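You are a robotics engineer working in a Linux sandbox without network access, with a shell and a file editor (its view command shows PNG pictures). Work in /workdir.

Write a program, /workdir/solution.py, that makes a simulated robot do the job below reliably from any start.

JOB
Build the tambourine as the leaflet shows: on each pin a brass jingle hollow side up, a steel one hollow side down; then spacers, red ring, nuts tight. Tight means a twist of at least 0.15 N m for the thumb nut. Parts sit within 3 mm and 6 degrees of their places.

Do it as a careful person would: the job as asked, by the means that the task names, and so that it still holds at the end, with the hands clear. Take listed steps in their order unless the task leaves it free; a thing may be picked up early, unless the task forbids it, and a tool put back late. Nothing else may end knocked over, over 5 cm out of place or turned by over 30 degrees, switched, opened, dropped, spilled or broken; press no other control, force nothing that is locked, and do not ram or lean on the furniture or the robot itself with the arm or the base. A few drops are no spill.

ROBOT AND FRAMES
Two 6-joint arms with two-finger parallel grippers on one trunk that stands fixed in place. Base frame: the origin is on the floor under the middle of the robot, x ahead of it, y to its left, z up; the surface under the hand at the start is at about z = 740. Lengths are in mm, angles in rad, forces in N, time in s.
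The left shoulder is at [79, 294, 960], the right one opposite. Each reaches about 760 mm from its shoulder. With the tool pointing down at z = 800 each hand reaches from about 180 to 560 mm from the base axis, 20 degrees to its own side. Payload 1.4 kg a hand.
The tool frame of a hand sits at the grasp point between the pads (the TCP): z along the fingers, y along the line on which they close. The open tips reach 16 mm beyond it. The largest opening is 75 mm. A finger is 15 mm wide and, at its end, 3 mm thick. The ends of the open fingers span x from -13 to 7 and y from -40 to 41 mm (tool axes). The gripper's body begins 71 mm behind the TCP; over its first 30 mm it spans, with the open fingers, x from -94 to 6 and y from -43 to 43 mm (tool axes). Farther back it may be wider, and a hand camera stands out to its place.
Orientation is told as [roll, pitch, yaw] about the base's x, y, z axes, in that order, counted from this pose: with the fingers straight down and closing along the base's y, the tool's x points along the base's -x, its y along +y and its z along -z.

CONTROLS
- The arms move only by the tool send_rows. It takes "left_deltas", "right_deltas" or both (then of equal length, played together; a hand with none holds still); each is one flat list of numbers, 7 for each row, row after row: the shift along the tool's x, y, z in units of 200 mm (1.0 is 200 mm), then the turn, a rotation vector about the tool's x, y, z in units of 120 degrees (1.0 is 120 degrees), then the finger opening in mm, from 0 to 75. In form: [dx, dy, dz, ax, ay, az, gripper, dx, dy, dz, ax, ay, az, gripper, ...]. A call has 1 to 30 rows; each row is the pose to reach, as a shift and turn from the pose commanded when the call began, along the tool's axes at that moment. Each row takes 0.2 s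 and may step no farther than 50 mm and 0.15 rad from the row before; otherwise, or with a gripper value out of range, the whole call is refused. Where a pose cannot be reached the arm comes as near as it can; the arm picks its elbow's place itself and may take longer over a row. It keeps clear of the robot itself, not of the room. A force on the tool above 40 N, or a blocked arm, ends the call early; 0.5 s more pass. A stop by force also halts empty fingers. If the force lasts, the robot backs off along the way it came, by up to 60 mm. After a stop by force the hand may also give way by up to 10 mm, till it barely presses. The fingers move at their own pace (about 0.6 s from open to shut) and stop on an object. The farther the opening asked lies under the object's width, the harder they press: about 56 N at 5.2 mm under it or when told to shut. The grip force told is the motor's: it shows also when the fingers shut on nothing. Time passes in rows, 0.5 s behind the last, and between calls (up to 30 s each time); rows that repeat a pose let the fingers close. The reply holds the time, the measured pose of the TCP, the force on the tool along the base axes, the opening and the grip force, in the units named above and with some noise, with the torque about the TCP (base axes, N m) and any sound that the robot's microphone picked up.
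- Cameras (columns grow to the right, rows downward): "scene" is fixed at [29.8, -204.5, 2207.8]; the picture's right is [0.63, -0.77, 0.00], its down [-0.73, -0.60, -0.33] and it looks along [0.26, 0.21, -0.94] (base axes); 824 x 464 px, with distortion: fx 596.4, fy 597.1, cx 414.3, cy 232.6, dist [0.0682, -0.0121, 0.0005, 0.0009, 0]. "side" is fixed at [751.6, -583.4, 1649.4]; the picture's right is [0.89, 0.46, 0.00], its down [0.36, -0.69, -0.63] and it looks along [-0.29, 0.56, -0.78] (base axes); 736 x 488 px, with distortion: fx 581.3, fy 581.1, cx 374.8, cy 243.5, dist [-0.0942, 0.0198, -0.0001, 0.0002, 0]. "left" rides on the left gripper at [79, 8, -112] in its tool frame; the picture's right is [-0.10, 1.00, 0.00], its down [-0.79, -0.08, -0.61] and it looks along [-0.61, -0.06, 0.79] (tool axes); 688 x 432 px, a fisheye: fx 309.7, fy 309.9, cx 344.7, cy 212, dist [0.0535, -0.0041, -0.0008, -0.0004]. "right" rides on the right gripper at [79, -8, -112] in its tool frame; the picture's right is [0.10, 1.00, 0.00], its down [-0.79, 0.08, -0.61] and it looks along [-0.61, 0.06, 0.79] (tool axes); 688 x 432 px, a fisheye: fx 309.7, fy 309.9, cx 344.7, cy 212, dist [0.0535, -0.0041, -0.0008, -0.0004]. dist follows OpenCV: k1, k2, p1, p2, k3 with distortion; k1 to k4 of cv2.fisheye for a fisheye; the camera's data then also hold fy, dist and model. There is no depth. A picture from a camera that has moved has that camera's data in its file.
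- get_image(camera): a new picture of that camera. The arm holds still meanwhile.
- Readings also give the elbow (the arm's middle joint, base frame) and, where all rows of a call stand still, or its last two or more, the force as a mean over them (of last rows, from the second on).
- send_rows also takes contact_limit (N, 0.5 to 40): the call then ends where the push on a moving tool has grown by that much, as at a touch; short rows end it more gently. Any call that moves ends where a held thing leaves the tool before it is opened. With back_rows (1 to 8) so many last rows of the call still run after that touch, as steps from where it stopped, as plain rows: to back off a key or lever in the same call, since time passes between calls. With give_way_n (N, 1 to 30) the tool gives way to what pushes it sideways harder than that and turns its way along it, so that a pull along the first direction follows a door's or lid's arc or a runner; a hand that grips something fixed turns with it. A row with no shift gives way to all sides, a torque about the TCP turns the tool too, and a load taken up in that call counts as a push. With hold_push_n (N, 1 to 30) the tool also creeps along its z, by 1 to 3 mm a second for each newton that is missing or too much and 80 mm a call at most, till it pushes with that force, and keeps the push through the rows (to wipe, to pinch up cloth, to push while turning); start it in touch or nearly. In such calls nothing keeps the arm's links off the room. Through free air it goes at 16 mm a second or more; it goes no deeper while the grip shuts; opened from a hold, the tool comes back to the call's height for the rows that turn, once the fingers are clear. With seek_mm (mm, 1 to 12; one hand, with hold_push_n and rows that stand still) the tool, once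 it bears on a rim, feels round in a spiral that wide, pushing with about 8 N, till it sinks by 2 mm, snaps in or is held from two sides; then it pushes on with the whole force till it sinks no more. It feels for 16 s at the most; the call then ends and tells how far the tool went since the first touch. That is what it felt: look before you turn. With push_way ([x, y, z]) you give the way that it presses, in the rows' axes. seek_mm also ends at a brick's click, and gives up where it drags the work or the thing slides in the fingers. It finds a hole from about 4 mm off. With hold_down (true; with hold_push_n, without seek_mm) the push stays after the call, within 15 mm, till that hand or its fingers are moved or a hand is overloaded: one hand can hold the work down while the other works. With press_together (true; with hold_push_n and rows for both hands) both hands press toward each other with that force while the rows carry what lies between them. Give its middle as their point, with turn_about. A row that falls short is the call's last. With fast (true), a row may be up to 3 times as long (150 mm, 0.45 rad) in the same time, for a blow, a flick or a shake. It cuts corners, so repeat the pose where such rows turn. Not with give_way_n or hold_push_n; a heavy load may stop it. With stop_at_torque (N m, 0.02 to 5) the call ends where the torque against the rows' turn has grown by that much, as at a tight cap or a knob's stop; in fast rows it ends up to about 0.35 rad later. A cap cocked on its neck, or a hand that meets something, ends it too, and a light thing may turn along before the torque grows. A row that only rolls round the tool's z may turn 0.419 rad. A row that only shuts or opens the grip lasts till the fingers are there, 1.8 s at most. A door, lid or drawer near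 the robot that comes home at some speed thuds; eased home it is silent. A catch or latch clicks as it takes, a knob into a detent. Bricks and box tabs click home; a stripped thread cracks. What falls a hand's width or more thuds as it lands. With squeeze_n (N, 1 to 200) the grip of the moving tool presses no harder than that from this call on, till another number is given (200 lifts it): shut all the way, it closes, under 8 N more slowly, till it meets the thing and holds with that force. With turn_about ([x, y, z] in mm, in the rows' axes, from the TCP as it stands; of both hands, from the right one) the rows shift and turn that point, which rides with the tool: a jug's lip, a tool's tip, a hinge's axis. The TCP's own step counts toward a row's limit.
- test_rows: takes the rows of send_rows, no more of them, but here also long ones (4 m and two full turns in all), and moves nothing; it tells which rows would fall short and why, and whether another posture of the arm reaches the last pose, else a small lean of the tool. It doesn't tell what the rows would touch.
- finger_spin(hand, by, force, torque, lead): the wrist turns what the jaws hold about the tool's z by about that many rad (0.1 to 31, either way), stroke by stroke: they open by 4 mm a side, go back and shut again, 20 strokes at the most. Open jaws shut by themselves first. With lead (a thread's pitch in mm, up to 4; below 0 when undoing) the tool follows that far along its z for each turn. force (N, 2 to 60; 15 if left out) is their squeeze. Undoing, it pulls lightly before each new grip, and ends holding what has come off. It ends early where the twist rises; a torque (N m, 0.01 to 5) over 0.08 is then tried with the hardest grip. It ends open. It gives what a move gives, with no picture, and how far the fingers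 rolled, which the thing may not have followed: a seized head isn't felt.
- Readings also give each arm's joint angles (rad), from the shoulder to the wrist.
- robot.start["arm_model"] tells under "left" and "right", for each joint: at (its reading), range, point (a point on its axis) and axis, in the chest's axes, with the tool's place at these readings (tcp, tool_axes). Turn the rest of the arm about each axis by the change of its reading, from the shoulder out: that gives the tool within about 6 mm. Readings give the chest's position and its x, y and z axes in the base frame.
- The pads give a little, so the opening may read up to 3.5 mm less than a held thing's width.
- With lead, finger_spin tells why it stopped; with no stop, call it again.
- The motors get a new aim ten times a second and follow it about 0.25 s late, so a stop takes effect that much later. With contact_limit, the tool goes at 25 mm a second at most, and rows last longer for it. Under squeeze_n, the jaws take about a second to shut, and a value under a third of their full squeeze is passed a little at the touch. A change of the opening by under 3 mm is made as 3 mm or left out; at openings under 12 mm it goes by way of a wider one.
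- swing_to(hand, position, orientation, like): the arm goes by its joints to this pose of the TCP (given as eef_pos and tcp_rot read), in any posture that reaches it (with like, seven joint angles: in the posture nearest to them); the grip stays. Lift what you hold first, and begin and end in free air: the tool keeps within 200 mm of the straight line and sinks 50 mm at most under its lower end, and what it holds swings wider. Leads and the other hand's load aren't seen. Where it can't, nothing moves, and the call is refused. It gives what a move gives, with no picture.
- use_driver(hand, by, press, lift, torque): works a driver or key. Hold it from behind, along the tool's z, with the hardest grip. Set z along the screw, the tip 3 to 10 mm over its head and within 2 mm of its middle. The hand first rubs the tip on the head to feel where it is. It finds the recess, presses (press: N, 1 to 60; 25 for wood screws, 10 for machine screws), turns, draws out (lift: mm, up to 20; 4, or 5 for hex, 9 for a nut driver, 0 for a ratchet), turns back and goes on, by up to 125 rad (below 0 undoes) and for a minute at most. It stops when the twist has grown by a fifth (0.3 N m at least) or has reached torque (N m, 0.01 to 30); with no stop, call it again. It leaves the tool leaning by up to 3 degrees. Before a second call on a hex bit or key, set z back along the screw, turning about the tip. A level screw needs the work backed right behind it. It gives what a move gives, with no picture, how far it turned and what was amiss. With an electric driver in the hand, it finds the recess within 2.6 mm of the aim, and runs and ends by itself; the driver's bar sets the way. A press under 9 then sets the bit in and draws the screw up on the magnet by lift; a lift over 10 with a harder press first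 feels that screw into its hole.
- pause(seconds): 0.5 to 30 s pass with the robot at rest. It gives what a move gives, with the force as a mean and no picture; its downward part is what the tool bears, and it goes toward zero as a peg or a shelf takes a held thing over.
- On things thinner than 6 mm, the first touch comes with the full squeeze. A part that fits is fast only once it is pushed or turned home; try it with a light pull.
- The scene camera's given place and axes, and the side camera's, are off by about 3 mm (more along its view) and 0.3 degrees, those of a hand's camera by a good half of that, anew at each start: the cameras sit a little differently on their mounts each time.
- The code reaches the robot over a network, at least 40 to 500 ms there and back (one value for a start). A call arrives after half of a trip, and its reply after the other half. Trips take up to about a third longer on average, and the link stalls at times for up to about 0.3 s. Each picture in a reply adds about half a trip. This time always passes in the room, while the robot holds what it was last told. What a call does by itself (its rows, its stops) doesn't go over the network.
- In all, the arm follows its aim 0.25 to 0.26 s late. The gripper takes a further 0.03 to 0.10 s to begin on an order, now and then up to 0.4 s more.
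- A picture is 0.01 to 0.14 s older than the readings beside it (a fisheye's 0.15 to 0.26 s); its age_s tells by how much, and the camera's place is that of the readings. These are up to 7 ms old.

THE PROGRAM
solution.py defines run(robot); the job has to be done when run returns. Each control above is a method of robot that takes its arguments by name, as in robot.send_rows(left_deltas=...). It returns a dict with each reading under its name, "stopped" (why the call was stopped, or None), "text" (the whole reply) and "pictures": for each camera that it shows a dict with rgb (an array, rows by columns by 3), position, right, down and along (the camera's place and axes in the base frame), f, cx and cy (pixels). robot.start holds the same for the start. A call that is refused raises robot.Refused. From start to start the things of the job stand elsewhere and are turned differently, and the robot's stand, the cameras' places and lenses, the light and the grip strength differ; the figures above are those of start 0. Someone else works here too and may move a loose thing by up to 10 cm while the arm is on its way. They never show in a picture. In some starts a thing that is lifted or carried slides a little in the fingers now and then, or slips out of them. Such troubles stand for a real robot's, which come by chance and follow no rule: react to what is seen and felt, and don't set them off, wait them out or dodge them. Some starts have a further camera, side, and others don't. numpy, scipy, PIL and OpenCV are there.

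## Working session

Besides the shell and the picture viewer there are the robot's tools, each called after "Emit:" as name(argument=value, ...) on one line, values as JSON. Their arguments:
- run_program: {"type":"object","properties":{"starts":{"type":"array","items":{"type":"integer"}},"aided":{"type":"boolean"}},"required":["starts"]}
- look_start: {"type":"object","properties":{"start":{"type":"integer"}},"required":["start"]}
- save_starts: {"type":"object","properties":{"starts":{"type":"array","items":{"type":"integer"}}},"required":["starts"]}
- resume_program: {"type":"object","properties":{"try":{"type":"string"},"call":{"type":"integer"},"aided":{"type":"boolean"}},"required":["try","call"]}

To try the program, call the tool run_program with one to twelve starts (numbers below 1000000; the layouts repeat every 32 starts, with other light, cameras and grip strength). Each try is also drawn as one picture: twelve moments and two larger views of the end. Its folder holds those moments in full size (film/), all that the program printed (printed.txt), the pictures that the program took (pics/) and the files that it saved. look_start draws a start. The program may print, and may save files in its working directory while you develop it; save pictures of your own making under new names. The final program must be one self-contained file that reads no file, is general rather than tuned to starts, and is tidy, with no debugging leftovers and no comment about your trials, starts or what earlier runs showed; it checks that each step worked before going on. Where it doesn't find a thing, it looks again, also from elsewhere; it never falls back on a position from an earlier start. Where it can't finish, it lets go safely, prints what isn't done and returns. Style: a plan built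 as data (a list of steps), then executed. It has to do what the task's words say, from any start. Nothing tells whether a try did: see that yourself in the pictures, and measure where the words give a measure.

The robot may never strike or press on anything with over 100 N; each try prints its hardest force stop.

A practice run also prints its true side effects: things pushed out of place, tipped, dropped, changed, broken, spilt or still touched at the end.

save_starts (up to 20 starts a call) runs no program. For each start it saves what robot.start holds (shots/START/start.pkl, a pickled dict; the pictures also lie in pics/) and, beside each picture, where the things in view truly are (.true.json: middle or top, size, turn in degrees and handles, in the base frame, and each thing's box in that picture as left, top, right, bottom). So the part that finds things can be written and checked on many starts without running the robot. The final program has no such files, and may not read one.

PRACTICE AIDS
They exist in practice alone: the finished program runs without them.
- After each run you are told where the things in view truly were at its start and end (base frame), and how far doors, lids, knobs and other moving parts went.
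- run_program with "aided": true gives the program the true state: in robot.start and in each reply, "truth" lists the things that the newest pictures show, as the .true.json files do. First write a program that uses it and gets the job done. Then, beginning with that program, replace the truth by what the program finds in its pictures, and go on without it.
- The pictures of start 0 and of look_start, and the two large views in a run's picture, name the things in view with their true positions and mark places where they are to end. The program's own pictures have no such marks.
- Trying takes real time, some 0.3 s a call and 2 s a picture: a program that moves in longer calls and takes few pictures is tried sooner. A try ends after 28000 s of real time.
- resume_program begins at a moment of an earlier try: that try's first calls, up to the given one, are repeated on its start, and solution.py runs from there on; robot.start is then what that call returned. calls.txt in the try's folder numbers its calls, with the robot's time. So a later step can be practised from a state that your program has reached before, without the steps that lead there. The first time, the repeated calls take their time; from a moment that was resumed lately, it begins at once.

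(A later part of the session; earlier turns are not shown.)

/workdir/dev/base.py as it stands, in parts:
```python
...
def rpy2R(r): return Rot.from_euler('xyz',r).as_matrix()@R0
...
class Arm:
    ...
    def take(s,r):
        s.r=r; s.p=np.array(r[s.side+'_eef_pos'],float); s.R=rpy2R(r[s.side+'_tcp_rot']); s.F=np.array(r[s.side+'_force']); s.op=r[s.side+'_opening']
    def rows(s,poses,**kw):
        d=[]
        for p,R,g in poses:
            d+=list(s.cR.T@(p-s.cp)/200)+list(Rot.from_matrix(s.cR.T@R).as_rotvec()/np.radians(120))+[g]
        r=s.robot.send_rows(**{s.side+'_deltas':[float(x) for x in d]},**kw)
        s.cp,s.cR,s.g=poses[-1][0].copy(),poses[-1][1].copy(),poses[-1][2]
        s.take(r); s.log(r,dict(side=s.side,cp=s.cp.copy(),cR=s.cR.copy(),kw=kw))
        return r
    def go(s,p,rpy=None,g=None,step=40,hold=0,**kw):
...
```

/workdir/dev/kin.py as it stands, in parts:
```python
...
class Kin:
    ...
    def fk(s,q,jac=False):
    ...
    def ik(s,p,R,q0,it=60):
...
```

View /workdir/dev/m1.png

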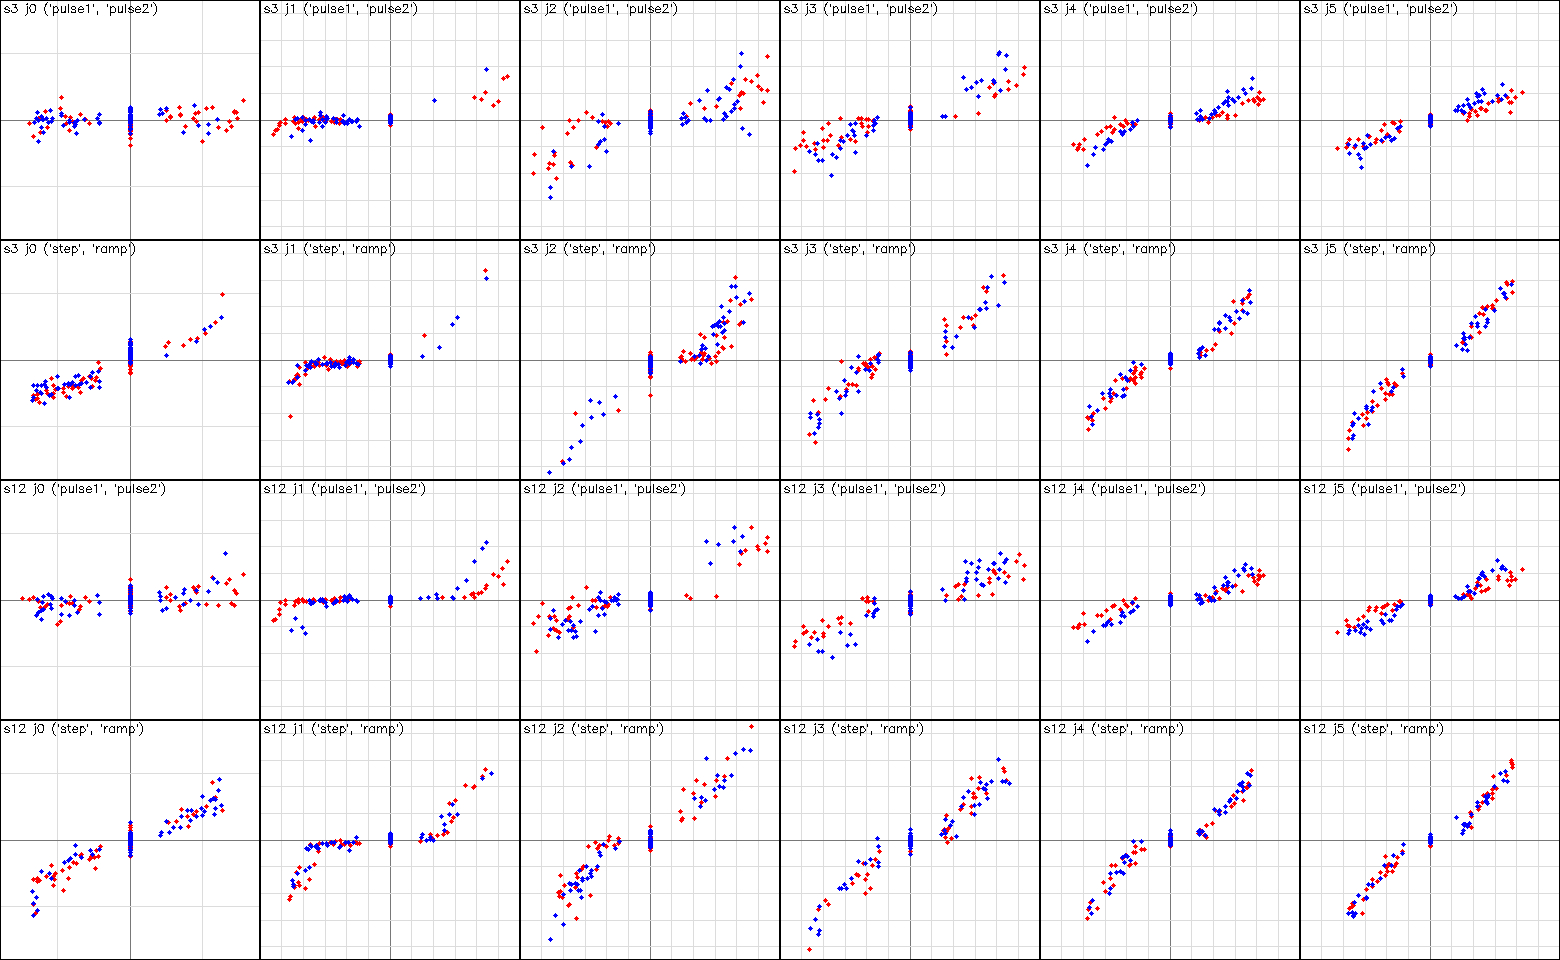

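```bash
cd /workdir; cat > dev/e6.py <<'EOF'
def run(robot):
    A=Arm(robot,'right',lambda *a:None); K=Kin(robot.start['arm_model']['right']); rng=np.random.default_rng(0); out=[]
    B=Arm(robot,'left',lambda *a:None); B.go([250,450,950],[0,0,0])
    p=np.array([400,0,850.]); rp=[0,-0.4,0.7]
    r=robot.swing_to(hand='right',position=list(p),orientation=rp); A.take(r); A.cp=p.copy(); A.cR=rpy2R(rp)
    q0,e=K.ik(p,rpy2R(rp),np.array(r['right_joint angles'])[J])
    def rec(r): return (r['clock'],np.array(r['right_eef_pos']),np.array(r['right_tcp_rot']),np.array(r['right_joint angles'])[J],np.array(r['right_force']))
    for k in range(8):
        a=np.array([15,30,30,30,30,30])/1000*rng.choice([-1,1],6)*(2 if k%4<2 else .5)
        q=q0+a; qq=K.ik(A.cp,A.cR,q0)[0]
        L=[rec(A.rows([(*K.fk(qq+(q-qq)*t/4),75.) for t in range(1,5)]))]
        for t in (.5,.5,.5,1,2,4,8,16): L.append(rec(robot.pause(seconds=t)))
        out.append((q,L))
    pickle.dump(out,open('out.pkl','wb'))
EOF
cat dev/base.py dev/kin.py dev/e6.py > solution.py
```

```text
(no output)
```

Emit:
run_program(starts=[3], aided=true)

```text
start 3: the program ran to its end; ended at 334 s after 74 calls; force stops 0; side effects: none; picture: runs/009_start3/film.png
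truly, at the start (base frame, mm): pin ring middle [638.0, 25.0, 763.0], turned -167.0 degrees; top ring middle [557.0, 334.0, 745.0], turned -94.0 degrees; brass jingle middle [397.0, -148.0, 761.0], turned -92.0 degrees; steel jingle middle [553.0, -153.0, 761.0], turned -92.0 degrees; brass jingle middle [394.0, -226.0, 761.0], turned -92.0 degrees; steel jingle middle [550.0, -231.0, 761.0], turned -92.0 degrees; brass jingle middle [392.0, -304.0, 761.0], turned -92.0 degrees; steel jingle middle [548.0, -309.0, 761.0], turned -92.0 degrees; brass jingle middle [475.0, -151.0, 761.0], turned -92.0 degrees; steel jingle middle [631.0, -155.0, 761.0], turned -92.0 degrees; brass jingle middle [472.0, -229.0, 761.0], turned -92.0 degrees; steel jingle middle [628.0, -233.0, 761.0], turned -92.0 degrees; brass jingle middle [470.0, -307.0, 761.0], turned -92.0 degrees; steel jingle middle [626.0, -311.0, 761.0], turned -92.0 degrees; spacer middle [480.0, 162.0, 748.0], turned -149.0 degrees; spacer middle [483.0, -57.0, 748.0], turned -69.0 degrees
truly, at the end (base frame, mm): pin ring middle [638.0, 25.0, 763.0], turned -167.0 degrees; top ring middle [557.0, 334.0, 745.0], turned -94.0 degrees; brass jingle middle [397.0, -148.0, 761.0], turned -92.0 degrees; steel jingle middle [553.0, -153.0, 761.0], turned -92.0 degrees; brass jingle middle [394.0, -226.0, 761.0], turned -92.0 degrees; steel jingle middle [550.0, -231.0, 761.0], turned -92.0 degrees; brass jingle middle [392.0, -304.0, 761.0], turned -92.0 degrees; steel jingle middle [548.0, -309.0, 761.0], turned -92.0 degrees; brass jingle middle [475.0, -151.0, 761.0], turned -92.0 degrees; steel jingle middle [631.0, -155.0, 761.0], turned -92.0 degrees; brass jingle middle [472.0, -229.0, 761.0], turned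 -92.0 degrees; steel jingle middle [628.0, -233.0, 761.0], turned -92.0 degrees; brass jingle middle [470.0, -307.0, 761.0], turned -92.0 degrees; steel jingle middle [626.0, -311.0, 761.0], turned -92.0 degrees; spacer middle [480.0, 162.0, 748.0], turned -149.0 degrees; spacer middle [483.0, -57.0, 748.0], turned -69.0 degrees
```

```bash
cd /workdir; cat > dev/t6.py <<'EOF'
import sys; sys.path.insert(0,'dev')
from kin import *
np.set_printoptions(precision=1,suppress=True,linewidth=200)
K=Kin(pickle.load(open('shots/3/start.pkl','rb'))['arm_model']['right'])
o=pickle.load(open('runs/009_start3/out.pkl','rb'))
for q,L in o[:5]:
    p,R=K.fk(q); print()
    for t,pp,rr,qq,F in L: print(round(t-L[0][0],1),pp-p,Rot.from_matrix(rpy2R(rr)@R.T).as_rotvec()*1000,(qq-q)*1000,F)
EOF
python dev/t6.py
```

```text
0.0 [ 5.3 -1.9 10. ] [ -0.1 -13.5 -22.6] [ -7.3 -16.7 -13.8  19.8  13.7  11.6] [1.1 0.2 0.5]
1.3 [ 5.9 -0.5 10. ] [  5.5 -17.8 -19.3] [ -5.3 -16.7 -11.8  12.8  11.7   9.6] [ 0.2 -0.2  0.6]
2.7 [ 5.7 -0.6  9.8] [  5.5 -17.8 -19.3] [ -5.3 -16.7 -11.8  12.8  11.7   9.6] [ 0.5 -0.1  0.5]
4.1 [ 5.5 -0.6  9.6] [  4.1 -16.3 -19.3] [ -5.3 -16.7 -11.8  12.8  11.7   9.6] [-0.7  0.1  0.7]
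6.0 [ 5.3 -0.4  9.4] [  4.1 -16.3 -19.3] [ -5.3 -16.7 -10.8  12.8  11.7   9.6] [-0.1 -0.1  1.3]
8.8 [ 5.  -0.4  9.1] [  4.1 -16.3 -19.3] [ -5.3 -15.7 -10.8  12.8  11.7   9.6] [-0.7 -0.2  0.4]
13.7 [ 4.6 -0.5  8.6] [  3.4 -15.6 -17.3] [ -4.3 -15.7 -10.8  11.8  11.7   9.6] [ 0.2 -1.1  0.6]
22.6 [ 4.  -0.5  7.7] [  1.3 -13.5 -17.3] [ -4.3 -13.7  -8.8  11.8  11.7   9.6] [ 0.   0.3 -0.2]
39.4 [ 3.2 -0.6  6.7] [  0.5 -10.1 -14.6] [ -2.3 -11.7  -6.8  11.8  10.7   7.6] [ 0.1 -0.1 -0.2]

0.0 [ -5.1   5.5 -11.5] [-1.4 13.6 28.9] [ 12.7  19.3  15.2 -25.2 -13.3 -10.4] [-1.  -0.1 -0.7]
1.4 [ -6.5   3.4 -12.1] [-8.7 19.4 22.6] [ 12.7  19.3  15.2 -14.2 -10.3  -7.4] [-0.7  0.1 -0.4]
2.8 [ -6.4   3.4 -11.9] [-8.7 19.4 22.6] [ 10.7  19.3  15.2 -12.2 -10.3  -7.4] [-0.7 -0.7 -1.9]
4.1 [ -6.2   3.4 -11.6] [-8.7 19.4 22.6] [ 10.7  17.3  15.2 -12.2 -10.3  -7.4] [-0.2  0.  -0.9]
6.0 [ -6.    3.3 -11.4] [-7.6 17.8 22.6] [ 10.7  17.3  13.2 -12.2 -10.3  -7.4] [ 0.1  0.9 -0.2]
8.9 [ -5.6   3.4 -10.9] [-7.6 17.8 20.6] [ 10.7  17.3  13.2 -12.2 -10.3  -7.4] [-0.1  0.7 -0.1]
13.7 [ -5.1   3.5 -10.2] [-6.4 16.2 20.6] [ 10.7  17.3  12.2 -12.2 -10.3  -7.4] [ 0.6  0.5 -1.2]
22.6 [-4.4  3.5 -9.1] [-4.7 13.7 19.6] [  8.7  15.3  10.2 -12.2  -8.3  -7.4] [-0.4  0.  -1.2]
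39.5 [-3.2  3.7 -7.4] [-3.1  9.9 17.2] [  7.7  14.3   6.2 -11.2  -8.3  -5.4] [ 0.5 -1.2 -0.1]

0.0 [ 2.1 -2.7  8.7] [  2.  -10.5 -21.8] [ -5.8 -20.7  -1.8  12.8  10.7  13.6] [-0.7  0.2  1. ]
1.3 [ 3.6 -1.1  8.7] [  7.7 -17.5 -19.9] [ -5.8 -20.7  -1.8   4.8  10.7  11.6] [ 0.8 -1.   1.4]
2.7 [ 3.5 -1.1  8.5] [  7.1 -16.7 -18.9] [ -3.8 -19.7  -1.8   4.8  10.7  11.6] [0.7 0.1 1.2]
4.1 [ 3.3 -1.1  8.4] [  6.5 -15.9 -18.9] [ -3.8 -19.7  -0.8   4.8  10.7  11.6] [ 0.1 -0.8  0. ]
5.9 [ 3.2 -1.3  8.3] [  6.5 -15.9 -18.9] [ -3.8 -19.7  -0.8   4.8  10.7  11.6] [0.6 0.4 0.8]
8.8 [ 2.9 -1.3  8. ] [  6.5 -15.9 -18.9] [ -3.8 -19.7  -0.8   4.8  10.7  11.6] [0.6 0.1 1.1]
13.7 [ 2.5 -1.4  7.3] [  5.2 -14.4 -16.9] [ -3.8 -19.7   1.2   4.8   8.7  11.6] [0.2 0.  0.5]
22.6 [ 1.6 -1.5  6.4] [  4.  -12.8 -16.8] [ -1.8 -17.7   3.2   2.8   8.7  11.6] [-0.6 -0.5  0.8]
39.4 [ 0.6 -1.4  5.2] [  3.5  -9.3 -14.1] [ -0.8 -15.7   5.2   2.8   8.7   9.6] [-0.2 -0.3  0.7]

0.0 [-2.9 -4.8  0.7] [ -6.4   2.4 -18.2] [ -1.8 -15.7  19.2   2.8   8.7  15.6] [-2.2 -1.7 -0.4]
1.4 [-2.  -4.2  1.8] [ -5.2  -0.5 -15.5] [ -1.8 -15.7  15.2   2.8   8.7  11.6] [-2.  -1.7  0.7]
2.7 [-1.9 -4.1  1.8] [ -5.2  -0.5 -15.5] [ -1.8 -15.7  15.2   2.8   8.7  11.6] [-2.1 -2.2  0. ]
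4.1 [-1.8 -4.   1.9] [ -5.2  -0.5 -15.5] [ -1.8 -13.7  15.2   2.8   8.7  11.6] [-0.6 -2.   0.4]
6.0 [-1.7 -3.9  1.9] [ -5.2  -0.5 -15.5] [ -1.8 -13.7  15.2   2.8   8.7  11.6] [-1.1 -2.1  0.4]
8.9 [-1.6 -3.7  2. ] [ -3.9  -2.  -15.5] [ -1.8 -13.7  14.2   2.8   8.7   9.6] [-1.7 -0.9 -0.8]
13.7 [-1.4 -3.2  2.1] [ -3.9  -2.  -15.5] [ -0.8 -13.7  12.2   2.8   8.7   9.6] [-1.2 -1.8  0.1]
22.6 [-0.9 -2.7  2.2] [ -2.5  -3.5 -13.5] [ -0.8 -12.7  10.2   0.8   8.7   9.6] [-1.4 -1.6  0.5]
39.5 [-0.4 -2.   2.2] [ -0.5  -3.  -12.8] [ -0.8 -10.7   7.2   0.8   6.7   9.6] [-1.8 -0.4  1. ]

0.0 [-0.   4.9 10.2] [12.7 -1.5 24.5] [  3.7 -15.7 -18.8  23.8 -15.3 -16.4] [0.  1.  0.2]
1.3 [ 0.9  5.9 10.4] [17.7 -5.3 22.2] [  3.7 -15.7 -17.8  16.8 -15.3 -14.4] [0.8 0.5 0.5]
2.7 [ 0.9  5.7 10.2] [17.2 -4.5 22.2] [  3.7 -15.7 -17.8  16.8 -15.3 -14.4] [0.3 0.1 0.7]
4.1 [ 0.9  5.5 10. ] [17.2 -4.5 22.2] [  3.7 -13.7 -17.8  16.8 -15.3 -14.4] [-0.5  0.   0.6]
5.9 [1.3 5.3 9.4] [17.2 -4.5 22.2] [  3.7 -13.7 -17.8  16.8 -15.3 -14.4] [0.4 0.4 0.7]
8.8 [1.3 5.  9.1] [14.5 -4.  21.5] [  1.7 -13.7 -17.8  16.8 -15.3 -14.4] [-0.5 -0.1  1.5]
13.7 [1.1 4.6 9.1] [14.5 -4.  19.5] [  1.7 -13.7 -15.8  16.8 -15.3 -14.4] [-1.2  0.8  0.8]
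22.5 [1.2 4.  8.2] [13.3 -2.3 19.5] [  0.7 -11.7 -15.8  14.8 -15.3 -14.4] [-0.6 -0.5  0.5]
39.4 [1.1 3.2 7. ] [11.6  0.1 18.5] [  0.7  -9.7 -13.8  14.8 -13.3 -12.4] [-1.1 -0.1  1. ]
```

```bash
cd /workdir
mkdir -p src; P=runs/003_start0/pics; python - <<'EOF'
import cv2,numpy as np
P='runs/003_start0/pics/'
T=[]
for f in ('019_left','009_left','011_left','034_right'):
    i=cv2.imread(P+f+'.png')[140:432,130:570]; i=cv2.resize(i,None,fx=1.8,fy=1.8,interpolation=cv2.INTER_CUBIC); T.append((255*(i/255.)**0.55).astype(np.uint8))
cv2.imwrite('dev/m1.png',np.vstack([np.hstack(T[:2]),np.hstack(T[2:])]))
EOF
```

```text
(no output)
```

View /workdir/dev/m1.png

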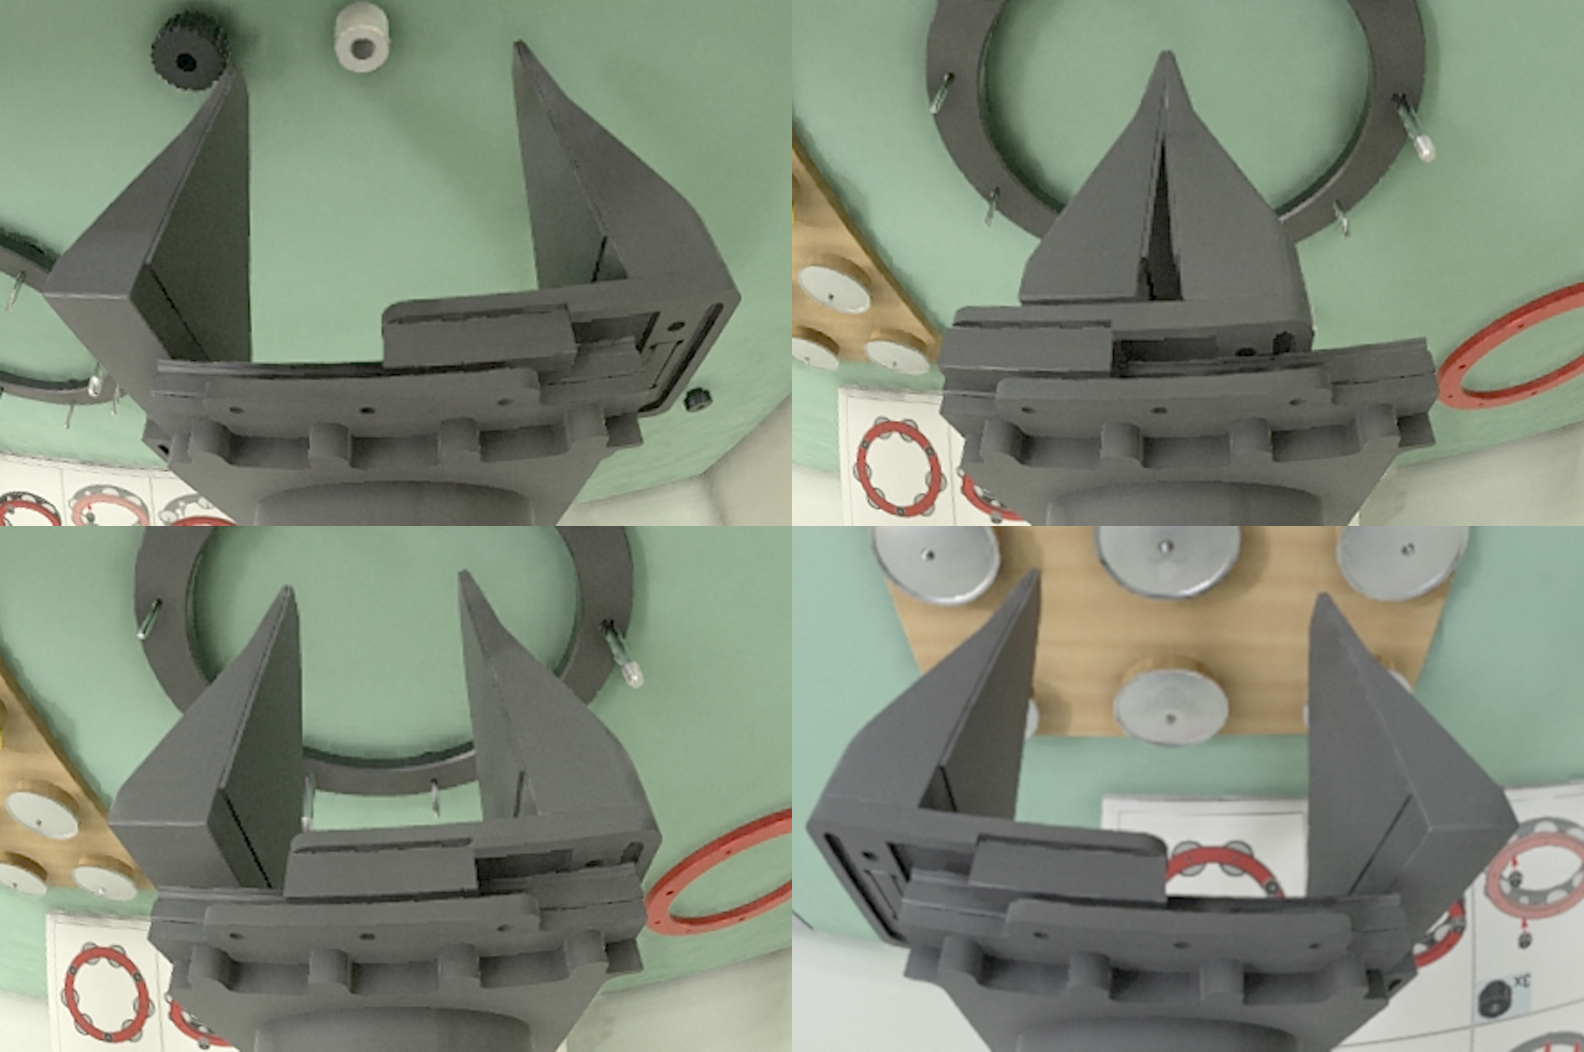

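```bash
cd /workdir; cat > src/10_geometry.py <<'EOF'
import cv2
import numpy as np
from scipy.spatial.transform import Rotation

# ---------------------------------------------------------------------------------------- geometry

UP = np.array([0.0, 0.0, 1.0])
FINGERS_DOWN = np.diag([-1.0, 1.0, -1.0])
norm = np.linalg.norm


class Trouble(Exception):
    """A step did not come out as it should."""


def turn(vector):
    """Rotation matrix of a rotation vector."""
    return cv2.Rodrigues(np.asarray(vector, float))[0]


def turn_of(matrix):
    """Rotation vector of a rotation matrix."""
    return Rotation.from_matrix(matrix).as_rotvec()


def attitude(heading, lean):
    """Tool axes with the fingers leaning from straight down toward the heading."""
    return turn(heading * UP) @ turn([0, -lean, 0]) @ FINGERS_DOWN


def ray(angle):
    """Level unit vector(s) at the given angle(s)."""
    angle = np.asarray(angle, float)
    return np.stack([np.cos(angle), np.sin(angle), 0 * angle], -1)


def bearing(vector):
    return np.arctan2(vector[1], vector[0])


def wrap(angle, period=2 * np.pi):
    return (angle + period / 2) % period - period / 2


def at_height(point, z):
    return np.array([point[0], point[1], z], float)


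def gap(a, b):
    """Level distance between two points."""
    return float(np.hypot(a[0] - b[0], a[1] - b[1]))


class Chain:
    """Kinematics of one arm, from the robot's own model of it."""

    USED = [0, 1, 3, 4, 5, 6]
    WEIGHT = np.array([1, 1, 1, 200, 200, 200.0])

    def __init__(self, model, chest):
        self.rest, self.range, points, axes = (
            np.array(model[key], float)[self.USED] for key in ("at", "range", "point", "axis"))
        self.points = points + chest
        self.axes = axes / norm(axes, axis=1)[:, None]
        self.tcp = np.array(model["tcp"]) + chest
        self.tool = Rotation.from_matrix(np.array(model["tool_axes"]).T).as_matrix()

    def frames(self, q):
        """Tool position and axes, and each joint's point and axis."""
        R, t = np.eye(3), np.zeros(3)
        points, axes = np.empty((6, 3)), np.empty((6, 3))
        for i in range(6):
            points[i], axes[i] = R @ self.points[i] + t, R @ self.axes[i]
            R = R @ turn(self.axes[i] * (q[i] - self.rest[i]))
            t = points[i] - R @ self.points[i]
        return R @ self.tcp + t, R @ self.tool, points, axes

    def pose(self, q):
        return self.frames(q)[:2]

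    def jacobian(self, q, point=np.zeros(3)):
        """Position and axes at a point that rides with the tool, and their rates per joint."""
        p, R, points, axes = self.frames(q)
        p = p + R @ point
        return p, R, np.vstack([np.cross(axes, p - points).T, axes.T])

    def solve(self, p, R, q, margin=0.0):
        """Joint angles near q for the pose, and the miss that is left (mm)."""
        q, last = np.array(q, float), np.inf
        for count in range(40):
            here, axes, rates = self.jacobian(q)
            error = np.r_[p - here, turn_of(R @ axes.T)] * self.WEIGHT
            miss = norm(error)
            if miss < 0.01 or (count > 8 and last - miss < 0.002 * miss):
                break
            rates = rates * self.WEIGHT[:, None]
            step = np.linalg.solve(rates.T @ rates + 25 * np.eye(6), rates.T @ error)
            step *= min(1, 0.5 / np.abs(step).max())
            q, last = np.clip(q + step, self.range[:, 0] + margin, self.range[:, 1] - margin), miss
        return q, miss
EOF
cat > src/20_view.py <<'EOF'


# ---------------------------------------------------------------------------------------- pictures

def sample(image, pixels):
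    """Interpolated image values at an array (rows, columns, 2) of pixel positions."""
    pixels = pixels.astype(np.float32)
    return cv2.remap(image, pixels[..., 0], pixels[..., 1], cv2.INTER_LINEAR)


class View:
    """A picture with its camera's lens and place."""

    def __init__(self, picture):
        self.image = picture["rgb"].astype(np.float32)
        self.focal = np.array([picture["f"], picture["fy"]])
        self.middle = np.array([picture["cx"], picture["cy"]])
        self.dist = np.array(picture["dist"])
        self.fisheye = picture["model"] == "fisheye"
        self.p = np.array(picture["position"], float)
        self.R = Rotation.from_matrix(np.array([picture[k] for k in ("right", "down", "along")]).T).as_matrix()
        self.free = np.zeros(self.image.shape[:2], np.float32)
        self.free[3:-3, 3:-3] = 1
        if self.fisheye:
            rows, columns = np.indices(self.free.shape)
            self.free[np.hypot(columns - self.middle[0], rows - self.middle[1]) > 335] = 0
        smooth = np.log(cv2.GaussianBlur(self.image, (0, 0), 0.8) + 6)
        green = smooth[..., 1] - smooth[..., 0]
        greens = green[(green > 0.17) & (self.free > 0)]
        self.matness = green / (np.median(greens) if greens.size > 500 else 0.35)

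    def pixels(self, points):
        """Where points of the base frame lie in the picture."""
        X, k = (points - self.p) @ self.R, self.dist
        if self.fisheye:
            r = np.hypot(X[..., 0], X[..., 1]) + 1e-9
            t = np.minimum(np.arctan2(r, X[..., 2]), 1.8)
            scale = t * np.polyval([*k[3::-1], 1], t * t) / r
            return X[..., :2] * scale[..., None] * self.focal + self.middle
        x, y = X[..., 0] / X[..., 2], X[..., 1] / X[..., 2]
        r2 = np.minimum(x * x + y * y, 1.5)
        scale = np.polyval([k[4], k[1], k[0], 1], r2)
        return np.stack([x * scale + 2 * k[2] * x * y + k[3] * (r2 + 2 * x * x),
                         y * scale + 2 * k[3] * x * y + k[2] * (r2 + 2 * y * y)], -1) * self.focal + self.middle

    def cover(self, mask, corners, margin):
        """Blank out in the mask what a convex body with these corners hides."""
        pairs = (corners[:, None] + corners[None]) / 2
        hull = cv2.convexHull(np.round(self.pixels(pairs.reshape(-1, 3))).astype(np.int32))
        cv2.fillConvexPoly(mask, hull, 0)
        cv2.polylines(mask, [hull], True, 0, 2 * margin + 1)


def gripper_bodies(opening):
    """Corners (tool frame) of the convex parts of the gripper: two fingers and the rail."""
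    half = opening / 2
    finger = np.array([[x, half + y, z] for x, y, z in (
        (7, 0, 17), (7, 3, 17), (-5, 0, 17), (-5, 3, 17), (8, 0, -62), (8, 25, -62), (8, 22, -48),
        (-72, 0, -62), (-72, 25, -62))], float)
    wide = max(half + 25, 45)
    rail = np.array([[x, y, z] for x in (-94, 8) for y in (-wide, wide) for z in (-60, -110)], float)
    return [finger, finger * [1, -1, 1], rail]
EOF
cat > dev/lib.py <<'EOF'
import glob,pickle,sys,json
_g=globals()
for f in sorted(glob.glob('/workdir/src/*.py')): exec(compile(open(f).read(),f,'exec'),_g)
np.set_printoptions(precision=2,suppress=True,linewidth=200)
def loadpic(path):
    d=json.load(open(path.replace('.png','.json'))); d['rgb']=cv2.imread(path)[...,::-1].copy(); return d
def nominal_mount(side):
    y=1 if side=='left' else -1
    al=np.array([-0.6095,-0.0592*y,0.7906]); ri=np.array([-0.0975*y,0.9952,0]); al/=norm(al); ri-=al*(ri@al); ri/=norm(ri)
    return np.array([79.3,8.*y,-112]),np.array([ri,np.cross(al,ri),al]).T
def gam(im): return (255*(np.clip(im,0,255)/255.)**0.7).astype(np.uint8)
EOF
cat runs/003_start0/pics/019_left.json; python - <<'EOF'
import sys; sys.path.insert(0,'dev')
from lib import *
T=[]
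for f,o in (('019_left',75),('009_left',0),('011_left',45),('034_right',75)):
    v=View(loadpic('runs/003_start0/pics/'+f+'.png')); mp,mR=nominal_mount(f[4:]); R=v.R@mR.T; p=v.p-R@mp
    for b in gripper_bodies(o): v.cover(v.free,b@R.T+p,5)
    im=gam(v.image[...,::-1]); im[...,2]=np.where(v.free>0,im[...,2],np.minimum(im[...,2].astype(int)+70,255)); T.append(im)
cv2.imwrite('dev/m1.png',np.vstack([np.hstack(T[:2]),np.hstack(T[2:])]))
for s in (0,1,2):
    d=pickle.load(open(f'shots/{s}/start.pkl','rb'))
    for side in ('left','right'):
        v=View(d['pictures'][side]); R=Rotation.from_euler('xyz',d[side+'_tcp_rot']).as_matrix()@FINGERS_DOWN
        print(R.T@(v.p-d[side+'_eef_pos']), turn_of(nominal_mount(side)[1].T@R.T@v.R)*1000)
print(d.keys())
EOF
```

```text
{"position": [165.9, 358.9, 893.5], "right": [0.0904, 0.9958, 0.0161], "down": [0.7891, -0.0815, 0.6088], "along": [0.6076, -0.0424, -0.7931], "f": 309.7, "cx": 344.7, "cy": 212.0, "fy": 309.9, "dist": [0.0535, -0.0041, -0.0008, -0.0004], "model": "fisheye", "age_s": 0.206}[  79.21    7.47 -111.58] [1.13 1.41 0.68]
[  79.62   -8.68 -112.29] [0.11 1.28 1.27]
[  78.69    7.3  -111.74] [ 0.13 -3.03 -1.79]
[  78.07   -8.09 -112.44] [ 1.88 -2.23 -2.42]
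[  78.87    7.85 -111.56] [0.98 2.07 0.25]
[  78.81   -6.35 -112.31] [ 1.1   2.65 -0.16]
dict_keys(['stopped', 'text', 'clock', 'left_eef_pos', 'left_tcp_rot', 'left_force', 'left_torque', 'left_opening', 'left_grip_force', 'left_joint angles', 'left_elbow', 'right_eef_pos', 'right_tcp_rot', 'right_force', 'right_torque', 'right_opening', 'right_grip_force', 'right_joint angles', 'right_elbow', 'chest position', 'chest axes', 'pictures', 'arm_model'])
```

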